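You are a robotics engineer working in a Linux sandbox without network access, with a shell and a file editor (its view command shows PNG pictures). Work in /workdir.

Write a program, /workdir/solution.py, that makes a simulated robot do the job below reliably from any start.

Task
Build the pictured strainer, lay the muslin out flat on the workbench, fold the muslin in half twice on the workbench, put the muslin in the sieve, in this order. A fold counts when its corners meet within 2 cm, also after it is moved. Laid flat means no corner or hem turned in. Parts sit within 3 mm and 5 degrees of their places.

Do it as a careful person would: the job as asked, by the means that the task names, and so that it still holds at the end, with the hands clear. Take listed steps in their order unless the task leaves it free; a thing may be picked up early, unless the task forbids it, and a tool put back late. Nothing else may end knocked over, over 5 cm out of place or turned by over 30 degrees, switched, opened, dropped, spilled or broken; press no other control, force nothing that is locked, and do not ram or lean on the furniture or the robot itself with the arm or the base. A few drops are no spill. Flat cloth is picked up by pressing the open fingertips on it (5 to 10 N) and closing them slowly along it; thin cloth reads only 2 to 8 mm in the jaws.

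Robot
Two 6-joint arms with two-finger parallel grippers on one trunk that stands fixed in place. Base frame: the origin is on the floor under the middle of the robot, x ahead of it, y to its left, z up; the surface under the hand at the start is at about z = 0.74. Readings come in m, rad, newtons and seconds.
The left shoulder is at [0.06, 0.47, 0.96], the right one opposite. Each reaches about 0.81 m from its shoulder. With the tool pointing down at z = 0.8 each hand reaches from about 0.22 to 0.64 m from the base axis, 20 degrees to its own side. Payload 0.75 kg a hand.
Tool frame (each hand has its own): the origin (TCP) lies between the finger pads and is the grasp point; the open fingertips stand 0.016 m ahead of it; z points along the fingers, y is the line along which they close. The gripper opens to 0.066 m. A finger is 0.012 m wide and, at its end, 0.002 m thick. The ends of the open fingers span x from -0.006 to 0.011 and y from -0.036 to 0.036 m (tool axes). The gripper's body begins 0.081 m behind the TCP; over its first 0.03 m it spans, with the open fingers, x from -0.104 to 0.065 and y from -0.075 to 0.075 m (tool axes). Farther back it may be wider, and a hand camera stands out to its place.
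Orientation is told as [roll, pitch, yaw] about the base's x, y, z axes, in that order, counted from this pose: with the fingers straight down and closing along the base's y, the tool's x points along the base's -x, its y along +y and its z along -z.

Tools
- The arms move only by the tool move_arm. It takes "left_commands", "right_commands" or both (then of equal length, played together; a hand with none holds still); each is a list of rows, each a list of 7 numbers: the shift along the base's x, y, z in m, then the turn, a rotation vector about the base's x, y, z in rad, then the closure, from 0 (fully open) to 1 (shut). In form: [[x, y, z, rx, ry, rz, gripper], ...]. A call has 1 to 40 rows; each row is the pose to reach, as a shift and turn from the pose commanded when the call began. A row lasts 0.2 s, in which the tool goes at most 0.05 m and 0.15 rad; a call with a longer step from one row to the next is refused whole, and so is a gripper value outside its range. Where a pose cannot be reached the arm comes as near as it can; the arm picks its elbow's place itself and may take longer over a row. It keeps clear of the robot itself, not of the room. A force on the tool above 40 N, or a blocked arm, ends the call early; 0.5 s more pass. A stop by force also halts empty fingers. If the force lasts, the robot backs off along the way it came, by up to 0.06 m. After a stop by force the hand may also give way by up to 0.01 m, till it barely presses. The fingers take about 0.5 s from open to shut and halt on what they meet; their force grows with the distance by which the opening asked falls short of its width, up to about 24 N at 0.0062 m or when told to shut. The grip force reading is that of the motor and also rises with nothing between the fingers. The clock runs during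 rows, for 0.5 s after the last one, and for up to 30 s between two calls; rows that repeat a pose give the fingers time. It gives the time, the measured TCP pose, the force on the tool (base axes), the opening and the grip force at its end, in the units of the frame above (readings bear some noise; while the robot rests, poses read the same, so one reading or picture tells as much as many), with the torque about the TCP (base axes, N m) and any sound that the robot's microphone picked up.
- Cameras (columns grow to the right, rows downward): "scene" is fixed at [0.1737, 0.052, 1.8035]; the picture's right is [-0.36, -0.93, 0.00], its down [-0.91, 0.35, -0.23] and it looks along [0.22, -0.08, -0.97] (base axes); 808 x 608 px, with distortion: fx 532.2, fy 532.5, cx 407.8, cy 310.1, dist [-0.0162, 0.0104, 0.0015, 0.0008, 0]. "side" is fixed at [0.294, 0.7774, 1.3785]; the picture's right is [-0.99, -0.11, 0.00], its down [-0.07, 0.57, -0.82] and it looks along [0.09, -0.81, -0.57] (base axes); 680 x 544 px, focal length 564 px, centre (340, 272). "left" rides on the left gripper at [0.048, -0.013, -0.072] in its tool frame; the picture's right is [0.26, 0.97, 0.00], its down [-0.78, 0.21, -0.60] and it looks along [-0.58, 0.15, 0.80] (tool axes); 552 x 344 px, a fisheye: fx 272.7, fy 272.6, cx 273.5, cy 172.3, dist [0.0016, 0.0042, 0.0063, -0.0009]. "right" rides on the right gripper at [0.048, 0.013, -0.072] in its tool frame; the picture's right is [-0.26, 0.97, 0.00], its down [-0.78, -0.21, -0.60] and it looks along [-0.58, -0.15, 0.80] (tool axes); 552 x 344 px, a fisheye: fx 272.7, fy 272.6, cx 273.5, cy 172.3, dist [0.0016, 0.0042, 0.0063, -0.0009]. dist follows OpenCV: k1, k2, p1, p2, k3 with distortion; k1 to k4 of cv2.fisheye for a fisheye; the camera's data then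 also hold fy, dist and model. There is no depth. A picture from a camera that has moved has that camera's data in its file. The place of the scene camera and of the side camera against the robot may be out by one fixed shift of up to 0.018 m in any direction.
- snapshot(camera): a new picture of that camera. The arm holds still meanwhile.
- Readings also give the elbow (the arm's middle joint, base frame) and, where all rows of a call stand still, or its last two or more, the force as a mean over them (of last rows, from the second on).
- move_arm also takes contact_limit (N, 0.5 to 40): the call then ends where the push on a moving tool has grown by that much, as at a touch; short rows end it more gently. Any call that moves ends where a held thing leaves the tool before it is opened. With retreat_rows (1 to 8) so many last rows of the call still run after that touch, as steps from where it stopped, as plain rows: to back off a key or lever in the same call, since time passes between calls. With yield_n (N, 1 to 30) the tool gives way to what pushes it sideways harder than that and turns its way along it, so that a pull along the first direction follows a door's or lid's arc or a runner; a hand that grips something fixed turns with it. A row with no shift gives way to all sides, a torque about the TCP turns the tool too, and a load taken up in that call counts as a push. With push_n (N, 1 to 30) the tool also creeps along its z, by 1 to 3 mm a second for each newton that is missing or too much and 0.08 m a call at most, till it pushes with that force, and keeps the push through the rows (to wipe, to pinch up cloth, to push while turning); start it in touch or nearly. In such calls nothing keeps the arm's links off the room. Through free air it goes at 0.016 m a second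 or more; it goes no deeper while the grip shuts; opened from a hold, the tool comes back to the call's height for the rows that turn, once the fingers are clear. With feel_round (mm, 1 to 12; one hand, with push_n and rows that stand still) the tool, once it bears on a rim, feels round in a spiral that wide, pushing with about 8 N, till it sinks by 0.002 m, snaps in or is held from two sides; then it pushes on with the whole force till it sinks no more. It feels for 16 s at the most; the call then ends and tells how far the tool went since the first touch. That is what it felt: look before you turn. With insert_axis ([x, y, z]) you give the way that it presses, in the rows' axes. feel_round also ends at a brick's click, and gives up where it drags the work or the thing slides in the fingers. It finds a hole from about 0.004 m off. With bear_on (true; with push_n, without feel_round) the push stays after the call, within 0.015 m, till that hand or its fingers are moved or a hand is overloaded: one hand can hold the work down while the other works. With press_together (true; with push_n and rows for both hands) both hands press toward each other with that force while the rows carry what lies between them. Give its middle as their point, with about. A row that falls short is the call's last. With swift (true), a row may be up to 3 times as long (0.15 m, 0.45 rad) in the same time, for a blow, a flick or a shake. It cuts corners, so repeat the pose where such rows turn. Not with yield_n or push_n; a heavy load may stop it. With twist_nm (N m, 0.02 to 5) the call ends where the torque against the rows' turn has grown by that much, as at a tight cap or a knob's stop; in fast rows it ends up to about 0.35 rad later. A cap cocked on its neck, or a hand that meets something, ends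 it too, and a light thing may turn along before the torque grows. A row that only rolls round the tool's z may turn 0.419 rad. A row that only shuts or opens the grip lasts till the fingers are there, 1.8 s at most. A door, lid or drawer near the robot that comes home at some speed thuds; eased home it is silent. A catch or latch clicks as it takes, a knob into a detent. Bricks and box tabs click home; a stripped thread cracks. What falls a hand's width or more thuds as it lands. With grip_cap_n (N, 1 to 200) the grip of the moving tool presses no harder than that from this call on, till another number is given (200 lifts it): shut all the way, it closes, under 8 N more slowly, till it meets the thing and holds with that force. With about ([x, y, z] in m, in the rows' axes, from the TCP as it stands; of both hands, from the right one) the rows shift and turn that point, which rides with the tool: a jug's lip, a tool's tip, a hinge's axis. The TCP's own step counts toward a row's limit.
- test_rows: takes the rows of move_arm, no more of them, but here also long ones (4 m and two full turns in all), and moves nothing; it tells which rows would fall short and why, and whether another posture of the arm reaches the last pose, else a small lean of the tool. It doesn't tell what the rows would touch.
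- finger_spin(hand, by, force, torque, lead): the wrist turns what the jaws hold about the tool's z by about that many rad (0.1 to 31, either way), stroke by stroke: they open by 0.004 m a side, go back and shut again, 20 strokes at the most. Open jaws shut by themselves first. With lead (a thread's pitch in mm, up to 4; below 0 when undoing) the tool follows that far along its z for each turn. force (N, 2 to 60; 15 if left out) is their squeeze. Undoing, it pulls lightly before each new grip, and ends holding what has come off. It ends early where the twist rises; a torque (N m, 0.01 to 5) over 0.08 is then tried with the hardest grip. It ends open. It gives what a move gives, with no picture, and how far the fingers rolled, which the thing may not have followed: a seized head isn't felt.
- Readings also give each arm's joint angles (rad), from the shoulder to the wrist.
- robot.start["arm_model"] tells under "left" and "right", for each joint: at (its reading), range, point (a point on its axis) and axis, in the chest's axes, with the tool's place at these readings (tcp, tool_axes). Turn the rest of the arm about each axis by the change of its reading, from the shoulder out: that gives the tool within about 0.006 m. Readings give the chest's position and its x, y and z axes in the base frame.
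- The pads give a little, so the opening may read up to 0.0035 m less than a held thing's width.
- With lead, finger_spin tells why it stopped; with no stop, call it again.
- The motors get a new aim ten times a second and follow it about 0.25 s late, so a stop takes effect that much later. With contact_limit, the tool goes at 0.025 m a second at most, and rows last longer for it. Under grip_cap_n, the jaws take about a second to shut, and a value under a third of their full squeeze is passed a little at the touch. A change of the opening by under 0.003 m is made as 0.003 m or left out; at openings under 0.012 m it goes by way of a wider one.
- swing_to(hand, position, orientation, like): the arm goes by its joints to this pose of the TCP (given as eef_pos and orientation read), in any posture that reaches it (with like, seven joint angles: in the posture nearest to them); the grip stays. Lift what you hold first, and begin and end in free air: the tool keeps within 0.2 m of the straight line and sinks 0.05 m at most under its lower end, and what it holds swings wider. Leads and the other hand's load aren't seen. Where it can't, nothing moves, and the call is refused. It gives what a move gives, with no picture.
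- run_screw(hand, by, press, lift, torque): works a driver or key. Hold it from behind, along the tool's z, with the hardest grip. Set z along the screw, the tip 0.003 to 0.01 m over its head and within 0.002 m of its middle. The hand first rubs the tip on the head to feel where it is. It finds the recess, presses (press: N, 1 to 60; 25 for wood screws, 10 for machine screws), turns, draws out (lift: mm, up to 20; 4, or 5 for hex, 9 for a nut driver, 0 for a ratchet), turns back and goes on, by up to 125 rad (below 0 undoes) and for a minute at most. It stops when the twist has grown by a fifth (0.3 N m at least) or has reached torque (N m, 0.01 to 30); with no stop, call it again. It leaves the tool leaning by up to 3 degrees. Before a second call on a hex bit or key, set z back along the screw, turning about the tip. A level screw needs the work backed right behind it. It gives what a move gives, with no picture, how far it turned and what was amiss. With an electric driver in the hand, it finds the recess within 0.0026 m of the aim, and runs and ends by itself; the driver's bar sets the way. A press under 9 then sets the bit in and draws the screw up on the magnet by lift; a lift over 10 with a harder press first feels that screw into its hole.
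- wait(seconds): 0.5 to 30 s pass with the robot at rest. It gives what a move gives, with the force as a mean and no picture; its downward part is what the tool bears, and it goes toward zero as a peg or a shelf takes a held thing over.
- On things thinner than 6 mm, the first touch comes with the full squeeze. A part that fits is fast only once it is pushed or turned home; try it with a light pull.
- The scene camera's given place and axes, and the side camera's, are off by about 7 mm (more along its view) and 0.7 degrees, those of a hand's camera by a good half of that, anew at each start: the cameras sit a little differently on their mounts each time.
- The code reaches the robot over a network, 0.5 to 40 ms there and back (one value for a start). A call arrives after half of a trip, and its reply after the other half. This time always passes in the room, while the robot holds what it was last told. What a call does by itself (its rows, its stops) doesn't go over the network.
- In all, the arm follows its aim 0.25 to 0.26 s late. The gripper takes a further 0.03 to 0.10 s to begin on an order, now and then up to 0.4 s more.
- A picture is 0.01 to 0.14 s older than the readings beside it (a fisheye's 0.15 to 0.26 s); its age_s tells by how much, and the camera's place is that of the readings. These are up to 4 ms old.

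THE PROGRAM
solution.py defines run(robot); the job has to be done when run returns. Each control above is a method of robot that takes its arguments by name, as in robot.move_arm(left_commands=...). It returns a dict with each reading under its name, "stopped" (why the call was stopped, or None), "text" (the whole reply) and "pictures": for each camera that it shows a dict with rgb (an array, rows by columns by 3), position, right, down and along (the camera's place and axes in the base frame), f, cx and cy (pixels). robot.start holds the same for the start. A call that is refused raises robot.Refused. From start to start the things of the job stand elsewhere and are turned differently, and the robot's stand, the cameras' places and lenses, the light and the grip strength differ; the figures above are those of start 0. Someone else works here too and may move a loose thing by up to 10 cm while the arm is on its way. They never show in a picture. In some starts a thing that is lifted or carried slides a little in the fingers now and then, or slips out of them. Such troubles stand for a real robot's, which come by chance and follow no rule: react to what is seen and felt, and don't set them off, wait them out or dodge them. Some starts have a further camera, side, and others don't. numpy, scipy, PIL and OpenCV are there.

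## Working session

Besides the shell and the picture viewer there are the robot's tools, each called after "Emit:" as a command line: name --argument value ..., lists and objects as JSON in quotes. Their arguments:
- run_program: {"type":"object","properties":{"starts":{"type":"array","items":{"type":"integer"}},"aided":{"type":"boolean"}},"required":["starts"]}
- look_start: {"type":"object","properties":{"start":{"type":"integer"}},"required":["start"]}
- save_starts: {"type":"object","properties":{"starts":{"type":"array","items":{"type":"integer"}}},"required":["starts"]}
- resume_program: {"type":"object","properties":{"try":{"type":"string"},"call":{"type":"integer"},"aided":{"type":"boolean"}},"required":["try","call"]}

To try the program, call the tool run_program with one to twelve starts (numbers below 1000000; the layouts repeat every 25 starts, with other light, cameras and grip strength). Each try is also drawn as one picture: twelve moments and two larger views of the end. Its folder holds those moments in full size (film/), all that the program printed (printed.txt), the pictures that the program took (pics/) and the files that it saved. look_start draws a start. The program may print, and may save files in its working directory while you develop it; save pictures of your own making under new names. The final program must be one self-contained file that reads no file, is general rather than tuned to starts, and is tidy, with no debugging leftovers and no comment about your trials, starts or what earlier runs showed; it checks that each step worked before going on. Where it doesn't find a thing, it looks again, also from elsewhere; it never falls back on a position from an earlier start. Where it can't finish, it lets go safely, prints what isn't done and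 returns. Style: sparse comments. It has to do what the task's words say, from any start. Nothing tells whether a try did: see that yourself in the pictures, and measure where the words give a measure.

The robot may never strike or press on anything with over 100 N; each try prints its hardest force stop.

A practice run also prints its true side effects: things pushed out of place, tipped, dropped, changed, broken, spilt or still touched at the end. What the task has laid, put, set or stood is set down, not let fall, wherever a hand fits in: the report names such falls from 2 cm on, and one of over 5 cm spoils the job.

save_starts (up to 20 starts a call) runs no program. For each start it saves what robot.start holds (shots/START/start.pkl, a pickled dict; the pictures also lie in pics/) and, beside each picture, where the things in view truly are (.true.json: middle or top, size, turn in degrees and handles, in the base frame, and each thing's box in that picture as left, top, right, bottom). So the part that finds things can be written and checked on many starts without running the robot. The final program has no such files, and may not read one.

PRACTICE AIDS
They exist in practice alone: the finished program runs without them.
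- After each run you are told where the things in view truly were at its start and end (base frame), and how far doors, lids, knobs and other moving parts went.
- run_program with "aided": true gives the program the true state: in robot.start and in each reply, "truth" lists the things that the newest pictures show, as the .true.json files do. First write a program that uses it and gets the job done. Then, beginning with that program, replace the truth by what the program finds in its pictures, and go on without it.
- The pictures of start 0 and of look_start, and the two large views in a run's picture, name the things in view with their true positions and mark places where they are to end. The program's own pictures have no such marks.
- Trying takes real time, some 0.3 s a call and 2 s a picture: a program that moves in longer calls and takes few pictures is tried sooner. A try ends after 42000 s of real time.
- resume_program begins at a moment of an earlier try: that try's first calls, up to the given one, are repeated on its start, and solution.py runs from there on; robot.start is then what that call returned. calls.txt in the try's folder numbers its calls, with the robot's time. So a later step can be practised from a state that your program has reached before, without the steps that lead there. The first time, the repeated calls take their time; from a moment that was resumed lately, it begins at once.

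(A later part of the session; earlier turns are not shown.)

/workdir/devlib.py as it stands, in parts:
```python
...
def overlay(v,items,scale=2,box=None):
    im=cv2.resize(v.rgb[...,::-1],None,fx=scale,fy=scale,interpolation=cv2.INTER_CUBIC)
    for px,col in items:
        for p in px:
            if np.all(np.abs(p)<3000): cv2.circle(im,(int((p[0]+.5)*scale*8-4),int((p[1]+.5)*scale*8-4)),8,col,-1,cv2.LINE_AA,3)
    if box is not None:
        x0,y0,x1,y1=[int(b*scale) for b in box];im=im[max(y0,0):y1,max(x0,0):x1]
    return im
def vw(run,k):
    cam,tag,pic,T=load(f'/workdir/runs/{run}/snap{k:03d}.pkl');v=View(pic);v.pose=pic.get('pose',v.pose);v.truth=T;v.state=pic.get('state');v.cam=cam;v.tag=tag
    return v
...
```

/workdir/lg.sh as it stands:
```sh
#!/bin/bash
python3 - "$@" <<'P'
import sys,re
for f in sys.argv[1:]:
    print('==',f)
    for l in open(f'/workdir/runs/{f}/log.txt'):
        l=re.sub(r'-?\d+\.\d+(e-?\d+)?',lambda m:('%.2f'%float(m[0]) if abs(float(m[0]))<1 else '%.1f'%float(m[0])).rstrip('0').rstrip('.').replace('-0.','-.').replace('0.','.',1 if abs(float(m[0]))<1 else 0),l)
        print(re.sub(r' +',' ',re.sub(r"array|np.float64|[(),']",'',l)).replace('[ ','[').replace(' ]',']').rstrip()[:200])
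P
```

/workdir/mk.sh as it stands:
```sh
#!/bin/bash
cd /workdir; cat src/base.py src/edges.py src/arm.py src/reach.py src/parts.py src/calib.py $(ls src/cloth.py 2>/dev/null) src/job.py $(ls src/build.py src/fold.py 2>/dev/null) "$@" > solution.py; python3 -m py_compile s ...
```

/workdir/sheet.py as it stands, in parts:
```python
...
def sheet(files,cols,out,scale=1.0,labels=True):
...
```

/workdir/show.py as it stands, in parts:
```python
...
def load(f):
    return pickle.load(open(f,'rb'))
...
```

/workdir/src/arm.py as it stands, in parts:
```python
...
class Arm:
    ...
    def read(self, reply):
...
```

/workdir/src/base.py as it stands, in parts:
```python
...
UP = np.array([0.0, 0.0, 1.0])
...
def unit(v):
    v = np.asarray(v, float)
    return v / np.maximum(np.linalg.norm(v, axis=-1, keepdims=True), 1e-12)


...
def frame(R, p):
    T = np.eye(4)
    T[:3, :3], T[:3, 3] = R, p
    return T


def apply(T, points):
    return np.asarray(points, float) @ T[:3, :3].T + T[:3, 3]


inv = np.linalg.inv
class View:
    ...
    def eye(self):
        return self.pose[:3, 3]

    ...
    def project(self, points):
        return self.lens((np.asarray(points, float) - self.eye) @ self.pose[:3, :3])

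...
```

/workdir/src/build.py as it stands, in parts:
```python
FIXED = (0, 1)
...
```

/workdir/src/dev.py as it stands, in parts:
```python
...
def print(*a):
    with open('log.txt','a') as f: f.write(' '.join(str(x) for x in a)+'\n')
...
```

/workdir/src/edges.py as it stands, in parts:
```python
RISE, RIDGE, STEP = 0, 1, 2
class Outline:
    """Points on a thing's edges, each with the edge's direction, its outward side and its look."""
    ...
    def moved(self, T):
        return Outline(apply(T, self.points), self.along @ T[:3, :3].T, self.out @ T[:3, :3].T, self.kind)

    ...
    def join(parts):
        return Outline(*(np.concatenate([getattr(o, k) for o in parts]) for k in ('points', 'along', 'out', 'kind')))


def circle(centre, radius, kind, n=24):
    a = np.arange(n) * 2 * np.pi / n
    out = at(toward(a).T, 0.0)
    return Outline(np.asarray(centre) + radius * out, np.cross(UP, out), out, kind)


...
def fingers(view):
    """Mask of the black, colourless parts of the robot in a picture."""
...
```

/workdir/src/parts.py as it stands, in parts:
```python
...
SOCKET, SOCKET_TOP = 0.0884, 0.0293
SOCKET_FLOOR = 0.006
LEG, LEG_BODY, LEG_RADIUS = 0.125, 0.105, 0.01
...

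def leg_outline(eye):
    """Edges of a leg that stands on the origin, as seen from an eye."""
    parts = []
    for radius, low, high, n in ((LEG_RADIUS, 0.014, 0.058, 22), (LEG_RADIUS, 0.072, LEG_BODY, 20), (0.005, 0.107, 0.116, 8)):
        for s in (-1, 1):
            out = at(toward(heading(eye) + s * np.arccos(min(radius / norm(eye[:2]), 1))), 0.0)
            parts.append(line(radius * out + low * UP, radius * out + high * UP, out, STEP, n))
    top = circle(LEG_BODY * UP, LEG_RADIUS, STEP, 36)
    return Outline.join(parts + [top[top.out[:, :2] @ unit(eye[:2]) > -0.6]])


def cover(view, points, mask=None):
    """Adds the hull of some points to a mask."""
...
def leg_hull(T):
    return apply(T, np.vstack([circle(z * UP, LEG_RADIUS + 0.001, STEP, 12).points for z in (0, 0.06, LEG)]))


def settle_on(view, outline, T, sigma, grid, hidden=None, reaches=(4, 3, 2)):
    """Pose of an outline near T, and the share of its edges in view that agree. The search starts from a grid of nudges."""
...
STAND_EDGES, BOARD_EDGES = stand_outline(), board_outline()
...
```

```bash
cd /workdir; cat src/edges.py src/calib.py; cat show.py raw.py hands.py devlib.py; ls runs | tail -30
```

```text
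RISE, RIDGE, STEP = 0, 1, 2


class Outline:
    """Points on a thing's edges, each with the edge's direction, its outward side and its look."""

    def __init__(self, points, along, out, kind):
        self.points = np.asarray(points, float)
        self.along = np.broadcast_to(along, self.points.shape).astype(float)
        self.out = np.broadcast_to(out, self.points.shape).astype(float)
        self.kind = np.broadcast_to(kind, len(self.points)).copy()

    def __len__(self):
        return len(self.points)

    def __getitem__(self, keep):
        return Outline(self.points[keep], self.along[keep], self.out[keep], self.kind[keep])

    def moved(self, T):
        return Outline(apply(T, self.points), self.along @ T[:3, :3].T, self.out @ T[:3, :3].T, self.kind)

    @staticmethod
    def join(parts):
        return Outline(*(np.concatenate([getattr(o, k) for o in parts]) for k in ('points', 'along', 'out', 'kind')))


def circle(centre, radius, kind, n=24):
    a = np.arange(n) * 2 * np.pi / n
    out = at(toward(a).T, 0.0)
    return Outline(np.asarray(centre) + radius * out, np.cross(UP, out), out, kind)


def line(a, b, out, kind, n=20):
    a, b = np.asarray(a, float), np.asarray(b, float)
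    return Outline(a + ((np.arange(n) + 0.5) / n)[:, None] * (b - a), unit(b - a), out, kind)


def quarter(k):
    return frame(rotz(k * np.pi / 2), np.zeros(3))


def square(half, z, kind, trim=0.0, n=20):
    side = line([half, trim - half, z], [half, half - trim, z], [1, 0, 0], kind, n)
    return Outline.join([side.moved(quarter(k)) for k in range(4)])


def shade(view):
    """The picture in smoothed log colour, so that edges count alike in light and shadow."""
    if not hasattr(view, 'log'):
        view.log = np.log(cv2.GaussianBlur(view.rgb.astype(np.float32), (0, 0), 0.7) + 24)
    return view.log


def trace(view, T, outline):
    """Pixels and outward picture normals of an outline whose pose in the camera is T."""
    q = apply(T, outline.points)
    px = view.lens(q)
    t = unit(view.lens(q + 1e-3 * outline.along @ T[:3, :3].T) - px)
    n = t[:, ::-1] * [1, -1]
    side = np.sum((view.lens(q + 1e-3 * outline.out @ T[:3, :3].T) - px) * n, -1)
    return px, n * np.where(side < 0, -1, 1)[:, None], view.inside(px, 3) & (q[:, 2] > 0.01)


def response(view, px, n, kind, offsets):
    """How well each offset along the normals looks like the edge's kind."""
    t = n[:, ::-1] * [1, -1]

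    def colour(shift):
        where = px[:, None] + (offsets + shift)[None, :, None] * n[:, None]
        return sum(sample(shade(view), where + s * t[:, None]) for s in (-1.0, 0.0, 1.0)) / 3

    step = colour(1.0) - colour(-1.0)
    out = np.where((kind == RISE)[:, None], step[..., :2].mean(-1),
                   np.sqrt(np.mean(step ** 2, -1) + 4 * np.var(step, -1)))
    if np.any(kind == RIDGE):
        mid = colour(0.0)[..., 1:].mean(-1)
        ridge = mid - 0.5 * (colour(-2.2) + colour(2.2))[..., 1:].mean(-1)
        out = np.where((kind == RIDGE)[:, None], ridge, out)
    return np.maximum(out, 0.0)


def match(view, T, outline, reach, hidden=None):
    """Nearest edges in the picture: the kept model points, their pixels, normals and weights."""
    px, n, ok = trace(view, T, outline)
    if hidden is not None:
        ok &= sample(hidden, px[None])[0] == 0
    if not ok.any():
        return outline.points[ok], px[ok], n[ok], np.zeros(0)
    outline, px, n = outline[ok], px[ok], n[ok]
    offsets = np.arange(-reach - 0.5, reach + 0.51, 0.5)
    r = response(view, px, n, outline.kind, offsets)
    peak = (r[:, 1:-1] >= r[:, :-2]) & (r[:, 1:-1] >= r[:, 2:])
    best = 1 + np.argmax(np.sqrt(r[:, 1:-1]) * peak * np.exp(-0.4 * (offsets[1:-1] / reach) ** 2), 1)
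    i = np.arange(len(px))
    a, b, c = r[i, best - 1], r[i, best], r[i, best + 1]
    shift = offsets[best] + 0.25 * np.clip((c - a) / np.maximum(2 * b - a - c, 1e-6), -1, 1)
    weight = np.clip((b - 0.02) / 0.1, 0, 1) * peak.any(1)
    ok = weight > 0
    return outline.points[ok], (px + shift[:, None] * n)[ok], n[ok], weight[ok]


def misfit(view, T, found):
    points, px, n, _ = found
    return np.sum((view.lens(apply(T, points)) - px) * n, -1)


def nudge(x):
    return frame(rot(x[3:6]), x[:3])


def solve(residual, x, sigma, weight, scale, rounds=4):
    """Robust Gauss-Newton steps with a prior of spread sigma about zero; gives x and its covariance."""
    x, prior = np.array(x, float), np.diag(1 / np.asarray(sigma, float) ** 2)
    for _ in range(rounds):
        r = residual(x)
        J = np.stack([(residual(x + d) - r) / 1e-6 for d in np.eye(len(x)) * 1e-6], -1)
        w = weight / (1 + (r / scale) ** 2) ** 2
        H = J.T @ (J * w[:, None]) + prior
        x -= np.linalg.solve(H, J.T @ (w * r) + prior @ x)
    return x, inv(H)


def refine(sights, x, sigma, reaches=(5, 3, 2)):
    """Fits x to edges. A sight is (view, outline, hidden mask, function of x giving the outline's pose in the camera).

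    Gives x, its covariance, and for each sight the matches that agree with the fit.
    """
    for reach in reaches:
        found = [match(view, pose(x), outline, reach, hidden) for view, outline, hidden, pose in sights]

        def residual(y):
            return np.concatenate([misfit(s[0], s[3](y), f) for s, f in zip(sights, found)])

        x, cov = solve(residual, x, sigma, np.concatenate([f[3] for f in found]), 0.4 * reach + 0.2, 3)
    good = [np.abs(misfit(s[0], s[3](x), f)) < 1.0 for s, f in zip(sights, found)]
    return x, cov, [tuple(a[g] for a in f) for f, g in zip(found, good)]


def sweep(view, poses, outline, hidden=None):
    """Edge scores of an outline for many poses in the camera."""
    if not hasattr(view, 'slopes'):
        soft = cv2.GaussianBlur(shade(view), (0, 0), 1.3)
        grey = soft[..., :2].mean(-1)
        blue = soft[..., 1:].mean(-1)
        ridge = cv2.GaussianBlur(np.maximum(blue - cv2.GaussianBlur(blue, (0, 0), 2.5), 0), (0, 0), 0.8)
        layers = (grey, soft[..., 0] - soft[..., 1], soft[..., 2] - soft[..., 1])
        view.slopes = np.dstack([cv2.Sobel(c, -1, *d) / 4 for c in layers for d in ((1, 0), (0, 1))] + [ridge])
    slopes = view.slopes if hidden is None else view.slopes * (hidden == 0)[..., None]
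    slopes = [np.ascontiguousarray(slopes[..., :4]), np.ascontiguousarray(slopes[..., 4:])]
    scores = []
    for k in range(0, len(poses), 500):
        T = np.asarray(poses[k:k + 500])
        turn = T[:, :3, :3].transpose(0, 2, 1)
        q = outline.points @ turn + T[:, None, :3, 3]
        px = view.lens(q)
        n = unit(view.lens(q + 1e-3 * outline.along @ turn) - px)[..., ::-1] * [1, -1]
        n *= np.sign(np.sum((view.lens(q + 1e-3 * outline.out @ turn) - px) * n, -1))[..., None]
        s = np.dstack([sample(layer, px, cv2.BORDER_CONSTANT) for layer in slopes])
        sx, sy, nx, ny = s[..., 0:6:2], s[..., 1:6:2], n[..., :1], n[..., 1:]
        across, lengthwise = sx * nx + sy * ny, np.abs(sx * ny - sy * nx)
        r = np.where(outline.kind == RISE, across[..., 0] - 0.5 * lengthwise[..., 0], norm(across) - norm(lengthwise))
        r = np.where(outline.kind == RIDGE, 1.5 * s[..., 6], r)
        scores.append(np.clip(r, -0.03, 0.12).mean(1))
    return np.concatenate(scores)


def fingers(view):
    """Mask of the black, colourless parts of the robot in a picture."""
    rgb = cv2.GaussianBlur(view.rgb, (0, 0), 1.0).astype(np.float32)
    top = rgb.max(-1)
    dark = ((top < 85) & (rgb[..., 0] - rgb[..., 2] < 4 + 0.12 * top)).astype(np.uint8)
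    labels, n = ndimage.label(cv2.morphologyEx(dark, cv2.MORPH_OPEN, np.ones((3, 3), np.uint8)))
    big = np.bincount(labels.ravel()) > 2500
    big[0] = False
    return cv2.dilate(big[labels].astype(np.uint8), np.ones((9, 9), np.uint8))


BOARD_FROM_STAND = level([-0.035, 0.1205, 0.0])
VANTAGES = [(-0.16, 0.30, 0.24, 0.0), (-0.10, 0.18, 0.31, -0.5), (-0.25, 0.16, 0.26, 0.3), (-0.27, -0.02, 0.33, -0.4),
            (-0.15, -0.06, 0.27, 0.3), (-0.07, 0.04, 0.36, -0.6), (-0.16, 0.09, 0.25, 0.7), (-0.23, 0.26, 0.36, 0.2)]


def finger_outline(width):
    parts = []
    for s in (-1, 1):
        y, z = s * width / 2, TIP - 0.003
        parts += [line([-0.0019, y, z], [0.0067, y, z], [0, 0, 1], RISE, 10),
                  line([-0.0033, y, z - 0.002], [-0.0094, y, z - 0.036], [-1, 0, 0], RISE, 24),
                  line([0.0082, y - s * 0.0016, z - 0.002], [0.0135, y + s * 0.0067, z - 0.025], [1, 0, 0], RISE, 20)]
    return Outline.join(parts)


def peer(arm, eye, target, turn=0.0):
    """Pose whose camera, at eye or as near to it as the arm gets, has the target just beyond the fingertips."""
    eye = np.array(eye, float)
    for _ in range(30):
        R = rotz(arm.bearing(eye) + turn) @ DOWN
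        gaze, want = R @ unit([-0.35, 0.1 * arm.side, 0.93]), unit(target - eye)
        R = rot(unit(np.cross(gaze, want)) * np.arccos(np.clip(gaze @ want, -1, 1))) @ R
        T = frame(R, eye - R @ arm.mount[:3, 3])
        if arm.reaches(T, 0.08):
            break
        eye[:2] -= 0.015 * toward(arm.bearing(eye))
    return T


def resect(view, outline, pose, span):
    """The camera's true pose from an outline whose pose is known, searching over turns of up to span."""
    hidden, first = fingers(view), inv(view.pose) @ pose
    tilts, rolls = np.arange(-span, span + 1e-6, 0.011), np.arange(-0.66 * span, 0.67 * span, 0.03)
    turns = np.tile(np.eye(4), (len(tilts) ** 2 * len(rolls), 1, 1))
    turns[:, :3, :3] = rot(np.stack(np.meshgrid(tilts, tilts, rolls), -1).reshape(-1, 3))
    first = turns[np.argmax(sweep(view, turns @ first, outline[::2], hidden))] @ first
    x, _, found = refine([(view, outline, hidden, lambda x: nudge(x) @ first)], np.zeros(6), [0.02] * 3 + [0.1] * 3, (6, 4, 3, 2, 2))
    return nudge(x) @ first


def see_fingers(views, arm):
    """Edges of the open fingers in some of the hand's pictures."""
    outline, first = finger_outline(arm.width), inv(arm.nominal)
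    r = np.arange(-0.011, 0.0111, 0.001)
    shifts = np.tile(np.eye(4), (len(r) ** 2 * len(r[::2]), 1, 1))
    shifts[:, :3, 3] = np.stack(np.meshgrid(r, r, r[::2]), -1).reshape(-1, 3)
    first = shifts[np.argmax(sum(sweep(view, shifts @ first, outline[::3]) for view in views))] @ first
    sights = [(view, outline, None, lambda x: nudge(x) @ first) for view in views]
    return list(zip(views, refine(sights, np.zeros(6), [0.003] * 3 + [0.006] * 3, (8, 5, 3, 2))[2]))


class Survey:
    """Fits the joints' errors and the cameras' mounts to what the cameras see of the stand, the board and the fingers."""

    SPREAD = np.r_[np.tile([0.012] * 3 + [0.04] * 3 + [0.003, 0.003, 0.005] + [0.006] * 3, 2),
                   [0.02, 0.02, 0.03] * 2, [0.012] * 3 + [0.013] * 3]

    def __init__(self, rig, scene, stand):
        self.rig, self.x, self.sights = rig, np.zeros(36), []
        board, _ = locate(scene, BOARD_EDGES, flat(stand @ BOARD_FROM_STAND), BOARD, 0, 0)
        self.first, self.nominal = (flat(stand), flat(board)), scene.pose
        for k, outline in enumerate((STAND_EDGES, BOARD_EDGES)):
            self.add(scene, inv(scene.pose) @ self.part(k, self.x), outline, lambda x, k=k: inv(self.scene(x)) @ self.part(k, x))

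    def part(self, k, x):
        return level(self.first[k] + x[24 + 3 * k:27 + 3 * k], BOARD)

    def scene(self, x):
        return self.nominal @ nudge(x[30:])

    def own(self, arm, x):
        return x[:12] if arm.side > 0 else x[12:24]

    def mount(self, arm, x):
        return arm.nominal @ nudge(self.own(arm, x)[6:])

    def add(self, view, T, outline, pose):
        found = match(view, T, outline, 1.5, fingers(view))
        good = np.abs(misfit(view, T, found)) < 1.0
        self.sights.append((view, tuple(a[good] for a in found), pose))

    def observe(self, arm, span):
        """Takes a picture with a hand's camera; gives it if the stand was recognised."""
        view, q = self.rig.look(arm), arm.q
        stand, board = self.part(0, self.x), self.part(1, self.x)
        T = resect(view, Outline.join([STAND_EDGES, BOARD_EDGES.moved(inv(stand) @ board)]), stand, span)
        found = match(view, T, STAND_EDGES, 1.5, fingers(view))
        if np.sum(np.abs(misfit(view, T, found)) < 0.7) < 0.33 * len(STAND_EDGES):
            return None
        for k, outline in enumerate((STAND_EDGES, BOARD_EDGES)):
            self.add(view, T @ inv(stand) @ self.part(k, self.x), outline,
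                     lambda x, k=k: inv(arm.fk(q + self.own(arm, x)[:6]) @ self.mount(arm, x)) @ self.part(k, x))
        return view

    def fit(self, rounds):
        def residual(x):
            return np.concatenate([misfit(view, pose(x), found) for view, found, pose in self.sights])

        weight = np.concatenate([found[3] for _, found, _ in self.sights]) / 12
        for scale in (50, 4)[:rounds]:
            self.x, _ = solve(residual, self.x, self.SPREAD, weight, scale, 2)
        for arm in self.rig.arms:
            arm.errors, arm.mount = self.own(arm, self.x)[:6], self.mount(arm, self.x)
        self.rig.scene_pose = self.scene(self.x)
        return np.median(np.abs(residual(self.x)))

    def calibrate(self, arm):
        views = []
        for u, w, h, turn in VANTAGES:
            stand = self.part(0, self.x)
            eye = apply(stand, [u, w * arm.side, h])
            self.rig.go(arm, peer(arm, eye, apply(stand, [0, 0, 0.02]), turn * arm.side), step=0.048)
            view = self.observe(arm, 0.14 if len(views) < 2 else 0.07)
            if view is not None:
                views.append(view)
                if len(views) < 3:
                    self.fit(1)
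        if len(views) < 5:
            return False
        for view, found in see_fingers(views[::2], arm):
            self.sights.append((view, found, lambda x: inv(self.mount(arm, x))))
        return self.fit(2) < 1.5
import sys,pickle,glob,cv2,numpy as np
exec(open('/workdir/src/base.py').read())
from sheet import sheet
def load(f):
    return pickle.load(open(f,'rb'))
def muslin(T):
    m=[t for t in T if t['name']=='muslin']
    return m[0] if m else None
def crop(f,size=320,half=0.26,mark=True):
    cam,tag,pic,T=load(f);v=View(pic);v.pose=pic.get("pose",v.pose);m=muslin(T)
    img=v.rgb[...,::-1].copy()
    if cam in('left','right'):
        s=size/img.shape[0];out=cv2.resize(img,None,fx=s,fy=s)[:, int(116*s):int(116*s)+size].copy()
        P=(v.project(np.array(m['own_corners']))*s-[int(116*s),0]) if m else []
    elif m and m['top_z']<0.86:
        c=np.array(m['centre'][:2]);pl=Plan(c-half,c+half,2*half/size);out=pl.draw(v,0.745,img);P=pl.cell(np.array(m['own_corners']))
    elif m:
        c=np.array(m['centre']);u=v.project(c);r=half*v.f[0]/norm(c-v.eye);s=size/(2*r)
        M=np.array([[s,0,size/2-s*u[0]],[0,s,size/2-s*u[1]]]);out=cv2.warpAffine(img,M,(size,size),flags=cv2.INTER_CUBIC);P=v.project(np.array(m['own_corners']))*s+M[:,2]
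    else: out=cv2.resize(img,(size,size));P=[]
    if mark:
        for k,p in enumerate(P): cv2.circle(out,tuple(int(x) for x in np.clip(p,-999,2000)),3,[(0,0,255),(0,160,0),(255,0,0),(255,0,255)][k],1)
    return out,f"{f.split('/')[-2][4:]} {f[-7:-4]} {cam} {tag}"
if __name__=='__main__':
    cols=int(sys.argv[1]);size=int(sys.argv[2]);tags=sys.argv[3].split(',');ims=[];lab=[]
    for d in sys.argv[4:]:
        for f in sorted(glob.glob(d+'/snap*.pkl')):
            cam,tag,_,_=load(f)
            if tags==['all'] or any(t in cam+':'+tag for t in tags):
                a,b=crop(f,size);ims.append(a);lab.append(b)
    sheet(ims,cols,'/workdir/v/a.png',1.0,lab)
import sys
from devlib import *
# raw.py cols scale run k k k ... [run k ...]
cols=int(sys.argv[1]);sc=float(sys.argv[2]);ims=[];lab=[]
for a in sys.argv[3:]:
    if '_' in a: run=a;continue
    v=vw(run,int(a));im=v.rgb[...,::-1].copy();m=muslin(v.truth)
    if v.cam in('left','right'): im=im[::-1,::-1].copy()
    elif m:
        u=v.project(np.array(m['centre']));x,y=int(np.clip(u[0]-138,0,v.w-276)),int(np.clip(u[1]-86,0,v.h-172))
        if v.cam=='side': x,y=int(np.clip(u[0]-184,0,v.w-368)),int(np.clip(u[1]-115,0,v.h-230));im=cv2.resize(im[y:y+230,x:x+368],(552,344),interpolation=cv2.INTER_CUBIC)
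        else: im=cv2.resize(im[y:y+172,x:x+276],(552,344),interpolation=cv2.INTER_CUBIC)
    else: im=cv2.resize(im,(552,344))
    ims.append(im);lab.append(f'{run[4:]} {a} {v.cam} {v.tag}')
sheet(ims,cols,'/workdir/v/a.png',sc,lab)
import sys
from devlib import *
# hands.py cols size tags runs : centre crops of hand views (upright)
cols=int(sys.argv[1]);size=int(sys.argv[2]);tags=sys.argv[3].split(',');ims=[];lab=[]
for run in sys.argv[4:]:
    n=0
    for f in sorted(glob.glob(f'/workdir/runs/{run}/snap*.pkl')):
        k=int(f[-7:-4]);v=vw(run,k)
        if v.cam in('left','right') and v.tag in tags:
            c=v.project(apply(v.state[v.cam]['pose'],[0,0,0.03]));x=int(np.clip(c[0]-125,0,v.w-250))
            ims.append(cv2.resize(v.rgb[:250,x:x+250][::-1,::-1,::-1],(size,size),interpolation=cv2.INTER_AREA));lab.append(f'{run[9:]} {k} {v.tag}');n+=1
    while n%cols: ims.append(np.zeros((size,size,3),np.uint8));lab.append('');n+=1
sheet(ims,cols,'/workdir/v/a.png',1.0,lab)
import sys,pickle,glob,json,cv2,numpy as np
from show import *
np.set_printoptions(linewidth=200,suppress=True,precision=4)
for _f in ('edges','arm','reach','parts','calib','cloth','job'): exec(open(f'/workdir/src/{_f}.py').read())
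def truth0(s):
    return json.load(open(f'/workdir/shots/{s%25}/pics/000_scene.true.json'))['things']
def named(T): return {t['name']:t for t in T[::-1]}
def overlay(v,items,scale=2,box=None):
    im=cv2.resize(v.rgb[...,::-1],None,fx=scale,fy=scale,interpolation=cv2.INTER_CUBIC)
    for px,col in items:
        for p in px:
            if np.all(np.abs(p)<3000): cv2.circle(im,(int((p[0]+.5)*scale*8-4),int((p[1]+.5)*scale*8-4)),8,col,-1,cv2.LINE_AA,3)
    if box is not None:
        x0,y0,x1,y1=[int(b*scale) for b in box];im=im[max(y0,0):y1,max(x0,0):x1]
    return im
def vw(run,k):
    cam,tag,pic,T=load(f'/workdir/runs/{run}/snap{k:03d}.pkl');v=View(pic);v.pose=pic.get('pose',v.pose);v.truth=T;v.state=pic.get('state');v.cam=cam;v.tag=tag
    return v
def gauge(st,T=None):
    s=named(T or []).get('drip stand',st['known']['drip stand']) if T is not None else st['known']['drip stand']
    return st['stand']@inv(level([*s['centre'][:2],np.radians(s['yaw']+90)],BOARD))
009_start3
010_start0
010_start3
011_start0
011_start3
012_start3
013_start0
013_start1
013_start11
013_start14
013_start16
013_start2
013_start20
013_start22
013_start3
013_start5
013_start7
013_start9
014_start11
014_start2
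014_start20
014_start5
015_start22
015_start47
015_start72
015_start97
016_start11
016_start2
016_start20
016_start5
```

View /workdir/start0/pics/000_scene.png

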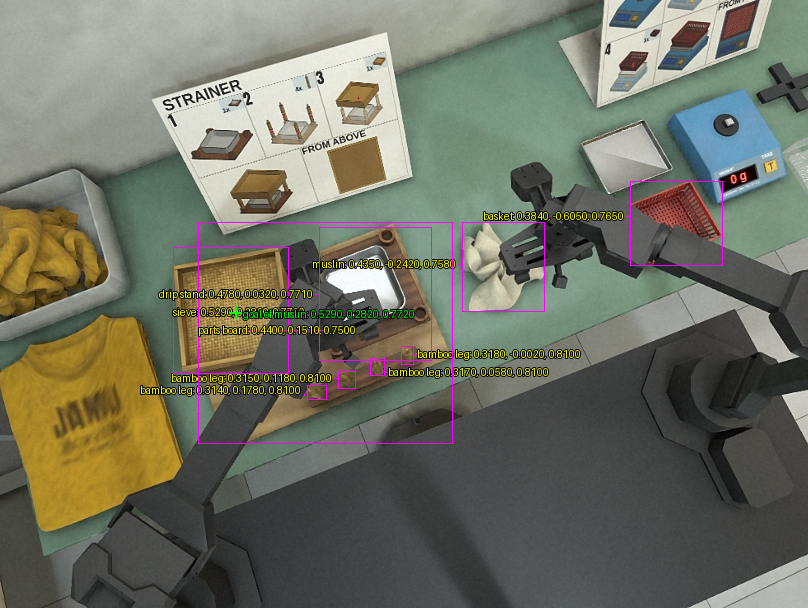

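```bash
cd /workdir; ./lg.sh 011_start0 012_start3 | cut -c1-170; ls runs/012_start3 | head -80 | tr '\n' ' '
```

```text
== 011_start0
corner 1 -1 right .36 52.2
 leg seen .93 [.89 1 1.2]
 leg seen .77 [.58 -.08 -1]
 hover .97 .66 off [-.74 1.7 38.7] held [16.2 .31 45.8] tilt [-.16 -.54] TRUE [1. 1.9 38.5] 1
 hover .95 .54 off [1.5 2.9 28.9] held [16.2 .33 45.8] tilt [-.1 -.38] TRUE [3. 2.9 29.5] 1
 hover 1 .34 off [-.11 -1.6 21.1] held [16.9 .33 46.9] tilt [-.21 .16] TRUE [3. -.1 26.5] 1
 hover 1 .59 off [.9 -.42 31] held [16.4 .28 47] tilt [.03 -.09] TRUE [3. 1.9 33.5] 1
 probe [.58 1.3 20.7]
 hover .94 .47 off [-2.3 1.9 28.6] held [16.8 .33 47] tilt [.1 .07] TRUE [0. 3. 33.5] 0
 hover 1 .56 off [-1.5 1.3 31.6] held [16.7 .34 46.9] tilt [.09 .11] TRUE [2. .9 33.5] 0
 hover .96 .54 off [1.7 -1.7 29.7] held [16.5 .27 47.1] tilt [-.18 -.06] TRUE [4. -1.1 31.5] 1
 hover .99 .51 off [.82 1.7 29] held [16.7 .31 46.9] tilt [-.21 -.31] TRUE [3. 2.9 31.5] 1
 probe [1.9 .88 20.1]
 hover .94 .44 off [-.68 -1 23.3] held [16.8 .31 47] tilt [.18 .35] TRUE [2. .9 26.5] 0
 hover .94 .49 off [-1 -.41 27.9] held [16.7 .31 47] tilt [.38 .17] TRUE [2. 1.9 30.5] 0
 hover .97 .59 off [.42 1.7 30.4] held [16.7 .32 46.9] tilt [-.07 -.14] TRUE [3. 1.9 32.5] 1
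 hover .96 .54 off [.8 -.12 28.1] held [16.7 .33 47] tilt [-.23 -.14] TRUE [3. -.1 29.5] 1
 probe [-.09 -.09 17.5]
 down [3.4 3.7 11.1]
 pressed [3.8 3.7 10.2] [12.7 11.7 18.1] TRUE [4.6 2.2 12.5] 6
corner 1 1 left .15 88.1
 leg seen .95 [.79 -1.6 .56]
 leg seen .9 [.13 -.69 -1.2]
 hover .77 .76 off [2.1 -4.6 59] held [11.5 .67 84.2] tilt [-2.6 1.5] TRUE [3.4 -4.6 58.5] 3
 hover .81 .79 off [2.2 -1.9 28.7] held [12 .67 84.4] tilt [.16 -.02] TRUE [4.6 -1.7 26.5] 0
 hover .85 .54 off [-2.3 1.3 15.6] held [12.9 .42 84.3] tilt [1.6 -.79] TRUE [1.6 .4 14.5] 1
 hover .85 .61 off [-2.4 1.1 18.2] held [12.4 .31 84.3] tilt [.17 .07] TRUE [-.4 -1.5 20.5] 0
 probe [2.2 -2.3 18.7]
 down [7.4 -5.4 17.5]
 pressed [2.6 -1.8 11.9] [-.4 .1 17.2] TRUE [3.5 -3.6 22.5] 2
corner -1 -1 right .06 115.5
 leg seen .94 [1 1.5 1.6]
 leg seen .93 [.51 -.55 -.98]
 hover .94 .44 off [-1.6 -2 34.7] held [4.6 -.42 83.6] tilt [-.03 .55] TRUE [-1.6 .6 34.5] 1
 hover .96 .46 off [-.87 .1 26.5] held [4.5 -.45 83.5] tilt [.23 -.01] TRUE [-.6 1.5 25.5] 0
 hover .93 .46 off [-1.5 .03 25.5] held [4.5 -.43 83.5] tilt [.17 -.1] TRUE [-.6 1.5 25.5] 1
 hover .96 .46 off [-.14 .22 28.3] held [4.5 -.43 83.5] tilt [-.21 -.19] TRUE [1.5 2.5 28.5] 1
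 probe [2.1 2.1 21.1]
 hover .93 .44 off [.21 -.27 31.1] held [6.1 .02 83.2] tilt [.99 .63] TRUE [2.5 2.4 31.5] 1
 hover .94 .42 off [.5 .35 26.9] held [6.1 .06 83.2] tilt [.15 -.12] TRUE [.4 1.5 26.5] 1
 probe [.81 .79 20]
 down [1.7 2.1 9.8]
 pressed [2.4 2.5 7.4] [-.3 -1.5 16.7] TRUE [.4 1.5 10.5] 3
corner -1 1 left 0 146.5
 leg seen .78 [1.4 -1.8 1.5]
 leg seen .83 [.14 -1 -.71]
 hover .74 .41 off [-3.9 2 39.5] held [1.5 -1.5 82.8] tilt [-.28 .75] TRUE [-.5 .6 35.5] 1
 hover .76 .46 off [.84 -1.9 28.6] held [1.6 -1.5 83.1] tilt [.04 .53] TRUE [4.4 -3.5 24.5] 1
 hover .8 .24 off [1.8 -2.9 25.5] held [1.6 -1.4 83] tilt [-.1 -.13] TRUE [3.4 -2.5 22.5] 1
 hover .89 .36 off [-.62 .06 23.1] held [1.1 -1.2 86.2] tilt [.32 -.34] TRUE [1.5 -.4 22.5] 0
 probe [-.83 .54 13.6]
 down [-1.1 .38 .04]
 pressed [-.07 -1 .15] [-11.2 11.1 10.2] TRUE [1.5 -.4 .5] 2
sieve .98 left .13 [0. .1 .04] 0 174.7
 seen .85 [.4 1.9 -3.3] [.27 .13 -.22]
 seen .58 [-3 -.42 .19] [.03 -.04 .27]
 width .01
 lifted .01 [.8 0. -7.8]
 watch 59 .91 .7 off [1.6 -1.4 47.6] [1.1 -.24 -1.3] TRUE [2. -1.1 187.] 1 0 [.91 .96]
 watch 60 .94 .71 off [1.6 1.9 30.7] [.22 .09 .55] TRUE [0. 1. 170.] 0 1 [.89 .94]
 watch 61 .85 .75 off [.85 .54 30.1] [.09 .11 1] TRUE [-0. -1. 167.] 0 1 [.89 .94]
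 watch 62 .76 .75 off [-2.6 -.59 24.2] [.29 .46 .13] TRUE [-1. -1. 161.] 0 0 [.89 .93]
 watch 63 .72 .61 off [.53 -5.8 8.2] [.38 -.33 1.4] TRUE [2. -1.1 145.] 1 0 [.87 .92]
 watch 64 .7 .6 off [-4 -2 -2.6] [-.57 .41 -.21] TRUE [2.1 2.9 135.] 1 -1 [.85 .91]
 watch 65 .7 .6 off [-1.3 -4.6 -2.5] [.79 .59 .77] TRUE [1. 1. 135.] 0 0 [.86 .91]
 end TRUE [1. 1. 135.] 0 0 [.86 .91]
end 204
== 012_start3
calls.txt film film.png hy.pkl pics printed.txt solution.py Traceback (most recent call last):
  File "<stdin>", line 4, in <module>
FileNotFoundError: [Errno 2] No such file or directory: '/workdir/runs/012_start3/log.txt'
```

```bash
cd /workdir; ls runs/011_start0/*.pkl | wc -l; python3 - <<'P'
from devlib import *
for k in range(17,60):
    try: v=vw('011_start0',k)
    except Exception as e: break
    print(k,v.cam,v.tag,end='; ')
P
python3 raw.py 3 1 011_start0 20 21 23 37 44 52
```

```text
69
17 right observe; 18 right take_leg; 19 right take_leg; 20 right plant_leg; 21 right plant_leg; 22 right plant_leg; 23 right plant_leg; 24 right plant_leg; 25 right plant_leg; 26 right plant_leg; 27 right plant_leg; 28 right plant_leg; 29 right plant_leg; 30 right plant_leg; 31 right plant_leg; 32 right plant_leg; 33 left take_leg; 34 left take_leg; 35 left plant_leg; 36 left plant_leg; 37 left plant_leg; 38 left plant_leg; 39 left plant_leg; 40 right take_leg; 41 right take_leg; 42 right plant_leg; 43 right plant_leg; 44 right plant_leg; 45 right plant_leg; 46 right plant_leg; 47 right plant_leg; 48 right plant_leg; 49 left take_leg; 50 left take_leg; 51 left plant_leg; 52 left plant_leg; 53 left plant_leg; 54 left plant_leg; 55 left plant_leg; 56 scene sieve; 57 left sieve; 58 left sieve; 59 right watch; 
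```

View /workdir/v/a.png

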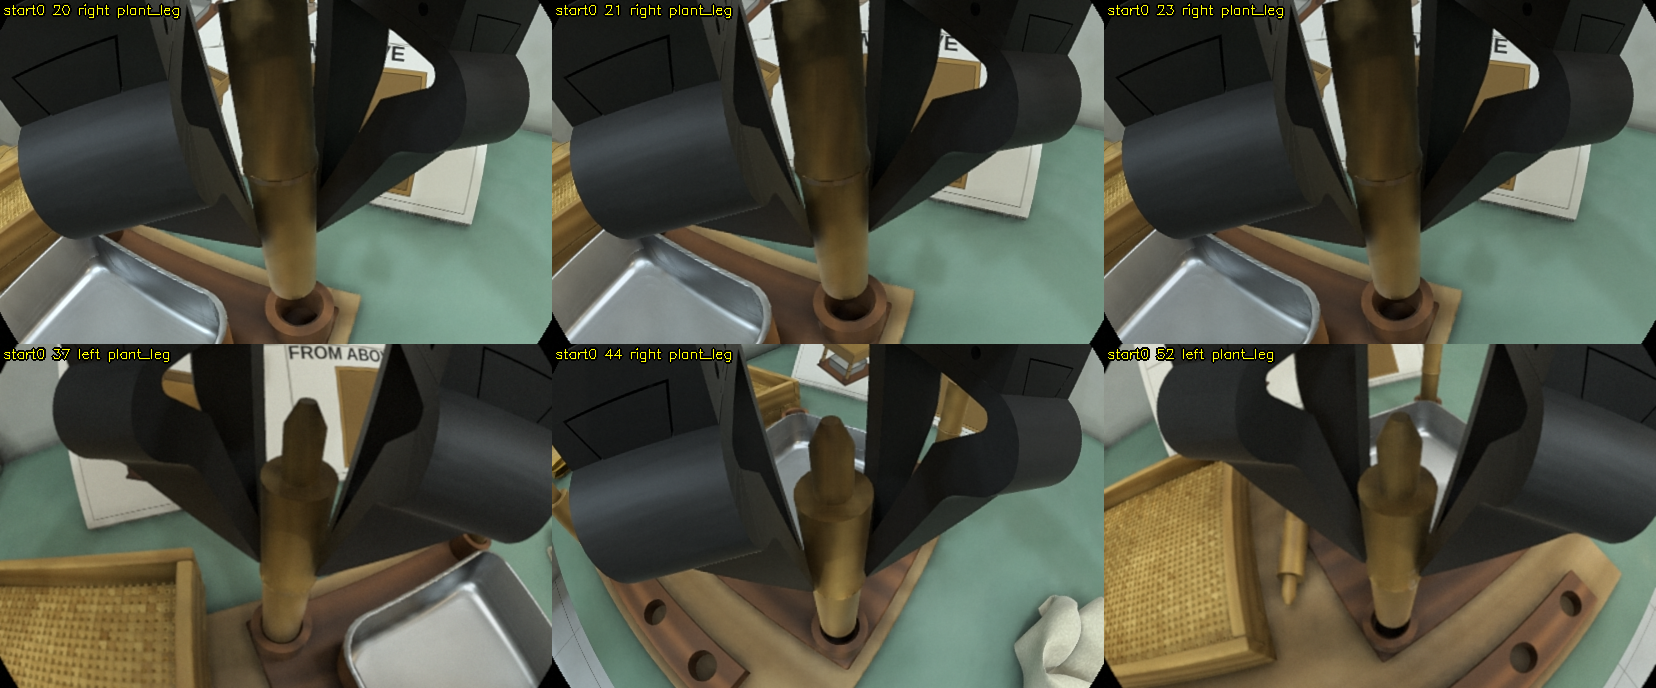

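```bash
cd /workdir; python3 - <<'P'
import re
s=open('src/parts.py').read()
s=s.replace('''def leg_outline(eye):
    """Edges of a leg that stands on the origin, as seen from an eye."""
    parts = []
    for radius, low, high, n in ((LEG_RADIUS, 0.014, 0.058, 22),''','''def leg_outline(eye, buried=0.0):
    """Edges of a leg that stands on the origin, as seen from an eye."""
    parts = []
    for radius, low, high, n in ((LEG_RADIUS, buried + 0.003, 0.058, 22),''')
s=s.replace('''    top = circle(LEG_BODY * UP, LEG_RADIUS, STEP, 36)
    return Outline.join(parts + [top[top.out[:, :2] @ unit(eye[:2]) > -0.6]])''','''    for z, facing in ((LEG_BODY, -0.6 if eye[2] > LEG_BODY else 0.2), (0.0, 2 if buried else 0.35)):
        rim = circle(z * UP, LEG_RADIUS, STEP, 36)
        parts.append(rim[rim.out[:, :2] @ unit(eye[:2]) > facing])
    return Outline.join(parts)''')
open('src/parts.py','w').write(s)
P
cat > t20.py <<'P'
from devlib import *
exec(open('src/build.py').read())
import pickle
st=pickle.load(open('runs/011_start0/state.pkl','rb'))
ims=[]
for k,corner,h0 in ((21,(1,-1),(.0162,.0458)),(23,(1,-1),(.0162,.0458)),(36,(1,1),(.0115,.0842)),(44,(-1,-1),(.0045,.0835)),(53,(-1,1),(.0015,.083))):
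    v=vw('011_start0',k);P=v.state[v.cam]['pose']
    sock=apply(st['stand'],[corner[0]*SOCKET,corner[1]*SOCKET,SOCKET_FLOOR])
    leg=frame(np.eye(3),apply(P,[h0[0],0,h0[1]]));held=inv(P)@leg
    pivot=frame(held[:3,:3],np.zeros(3))
    pivot=np.eye(4)
    outline=leg_outline(apply(inv(leg),v.eye)).moved(held)
    grid = [(0.004, 0.001), (0.001, 0.001), (0.016, 0.001), FIXED, (0.15, 0.03), FIXED]
    T,seen=settle_on(v,outline,P,[0.003,0.001,0.008,0.008,0.05,1e-4],grid,fingers(v),(5,3,2))
    L=T@held
    S,sure=settle_on(v,STAND_EDGES,st['stand'],[0.01,0.01,0.0015,0.006,0.006,0.04],[(.006,.002),(.006,.002),FIXED,FIXED,FIXED,(.024,.012)],cover(v,leg_hull(L),fingers(v)))
    print(k,seen,sure,(inv(P)@L)[:3,3]*1000,(L[:3,3]-apply(S,[corner[0]*SOCKET,corner[1]*SOCKET,SOCKET_FLOOR]))*1000)
    c=v.project(L[:3,3])
    im=overlay(v,[(v.project(apply(T,outline.points)),(0,0,255)),(v.project(apply(S,STAND_EDGES.points)),(0,255,0))],4,(c[0]-50,max(c[1]-45,0),c[0]+50,max(c[1]-45,0)+100))
    ims.append(cv2.resize(im[::-1,::-1],(400,400)))
sheet(ims,5,'v/a.png',0.8,['']*5)
P
python3 t20.py
```

```text
21 1.0 0.5625 [12.2099 -0.4852 46.1773] [ 4.4552  4.8427 30.316 ]
23 0.9506172839506173 0.5875 [12.2027 -0.489  46.1935] [ 3.5018  1.0604 33.8841]
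36 0.8145161290322581 0.6984126984126984 [ 8.8603  1.1057 84.5506] [ 4.5504 -3.2749 29.9985]
44 0.9174311926605505 0.4625 [ 1.3898 -1.2422 83.1255] [ 0.7083  1.6319 26.644 ]
53 0.8130081300813008 0.5125 [-0.7024 -1.0899 86.0819] [ 2.1699 -2.1375 22.5292]
```

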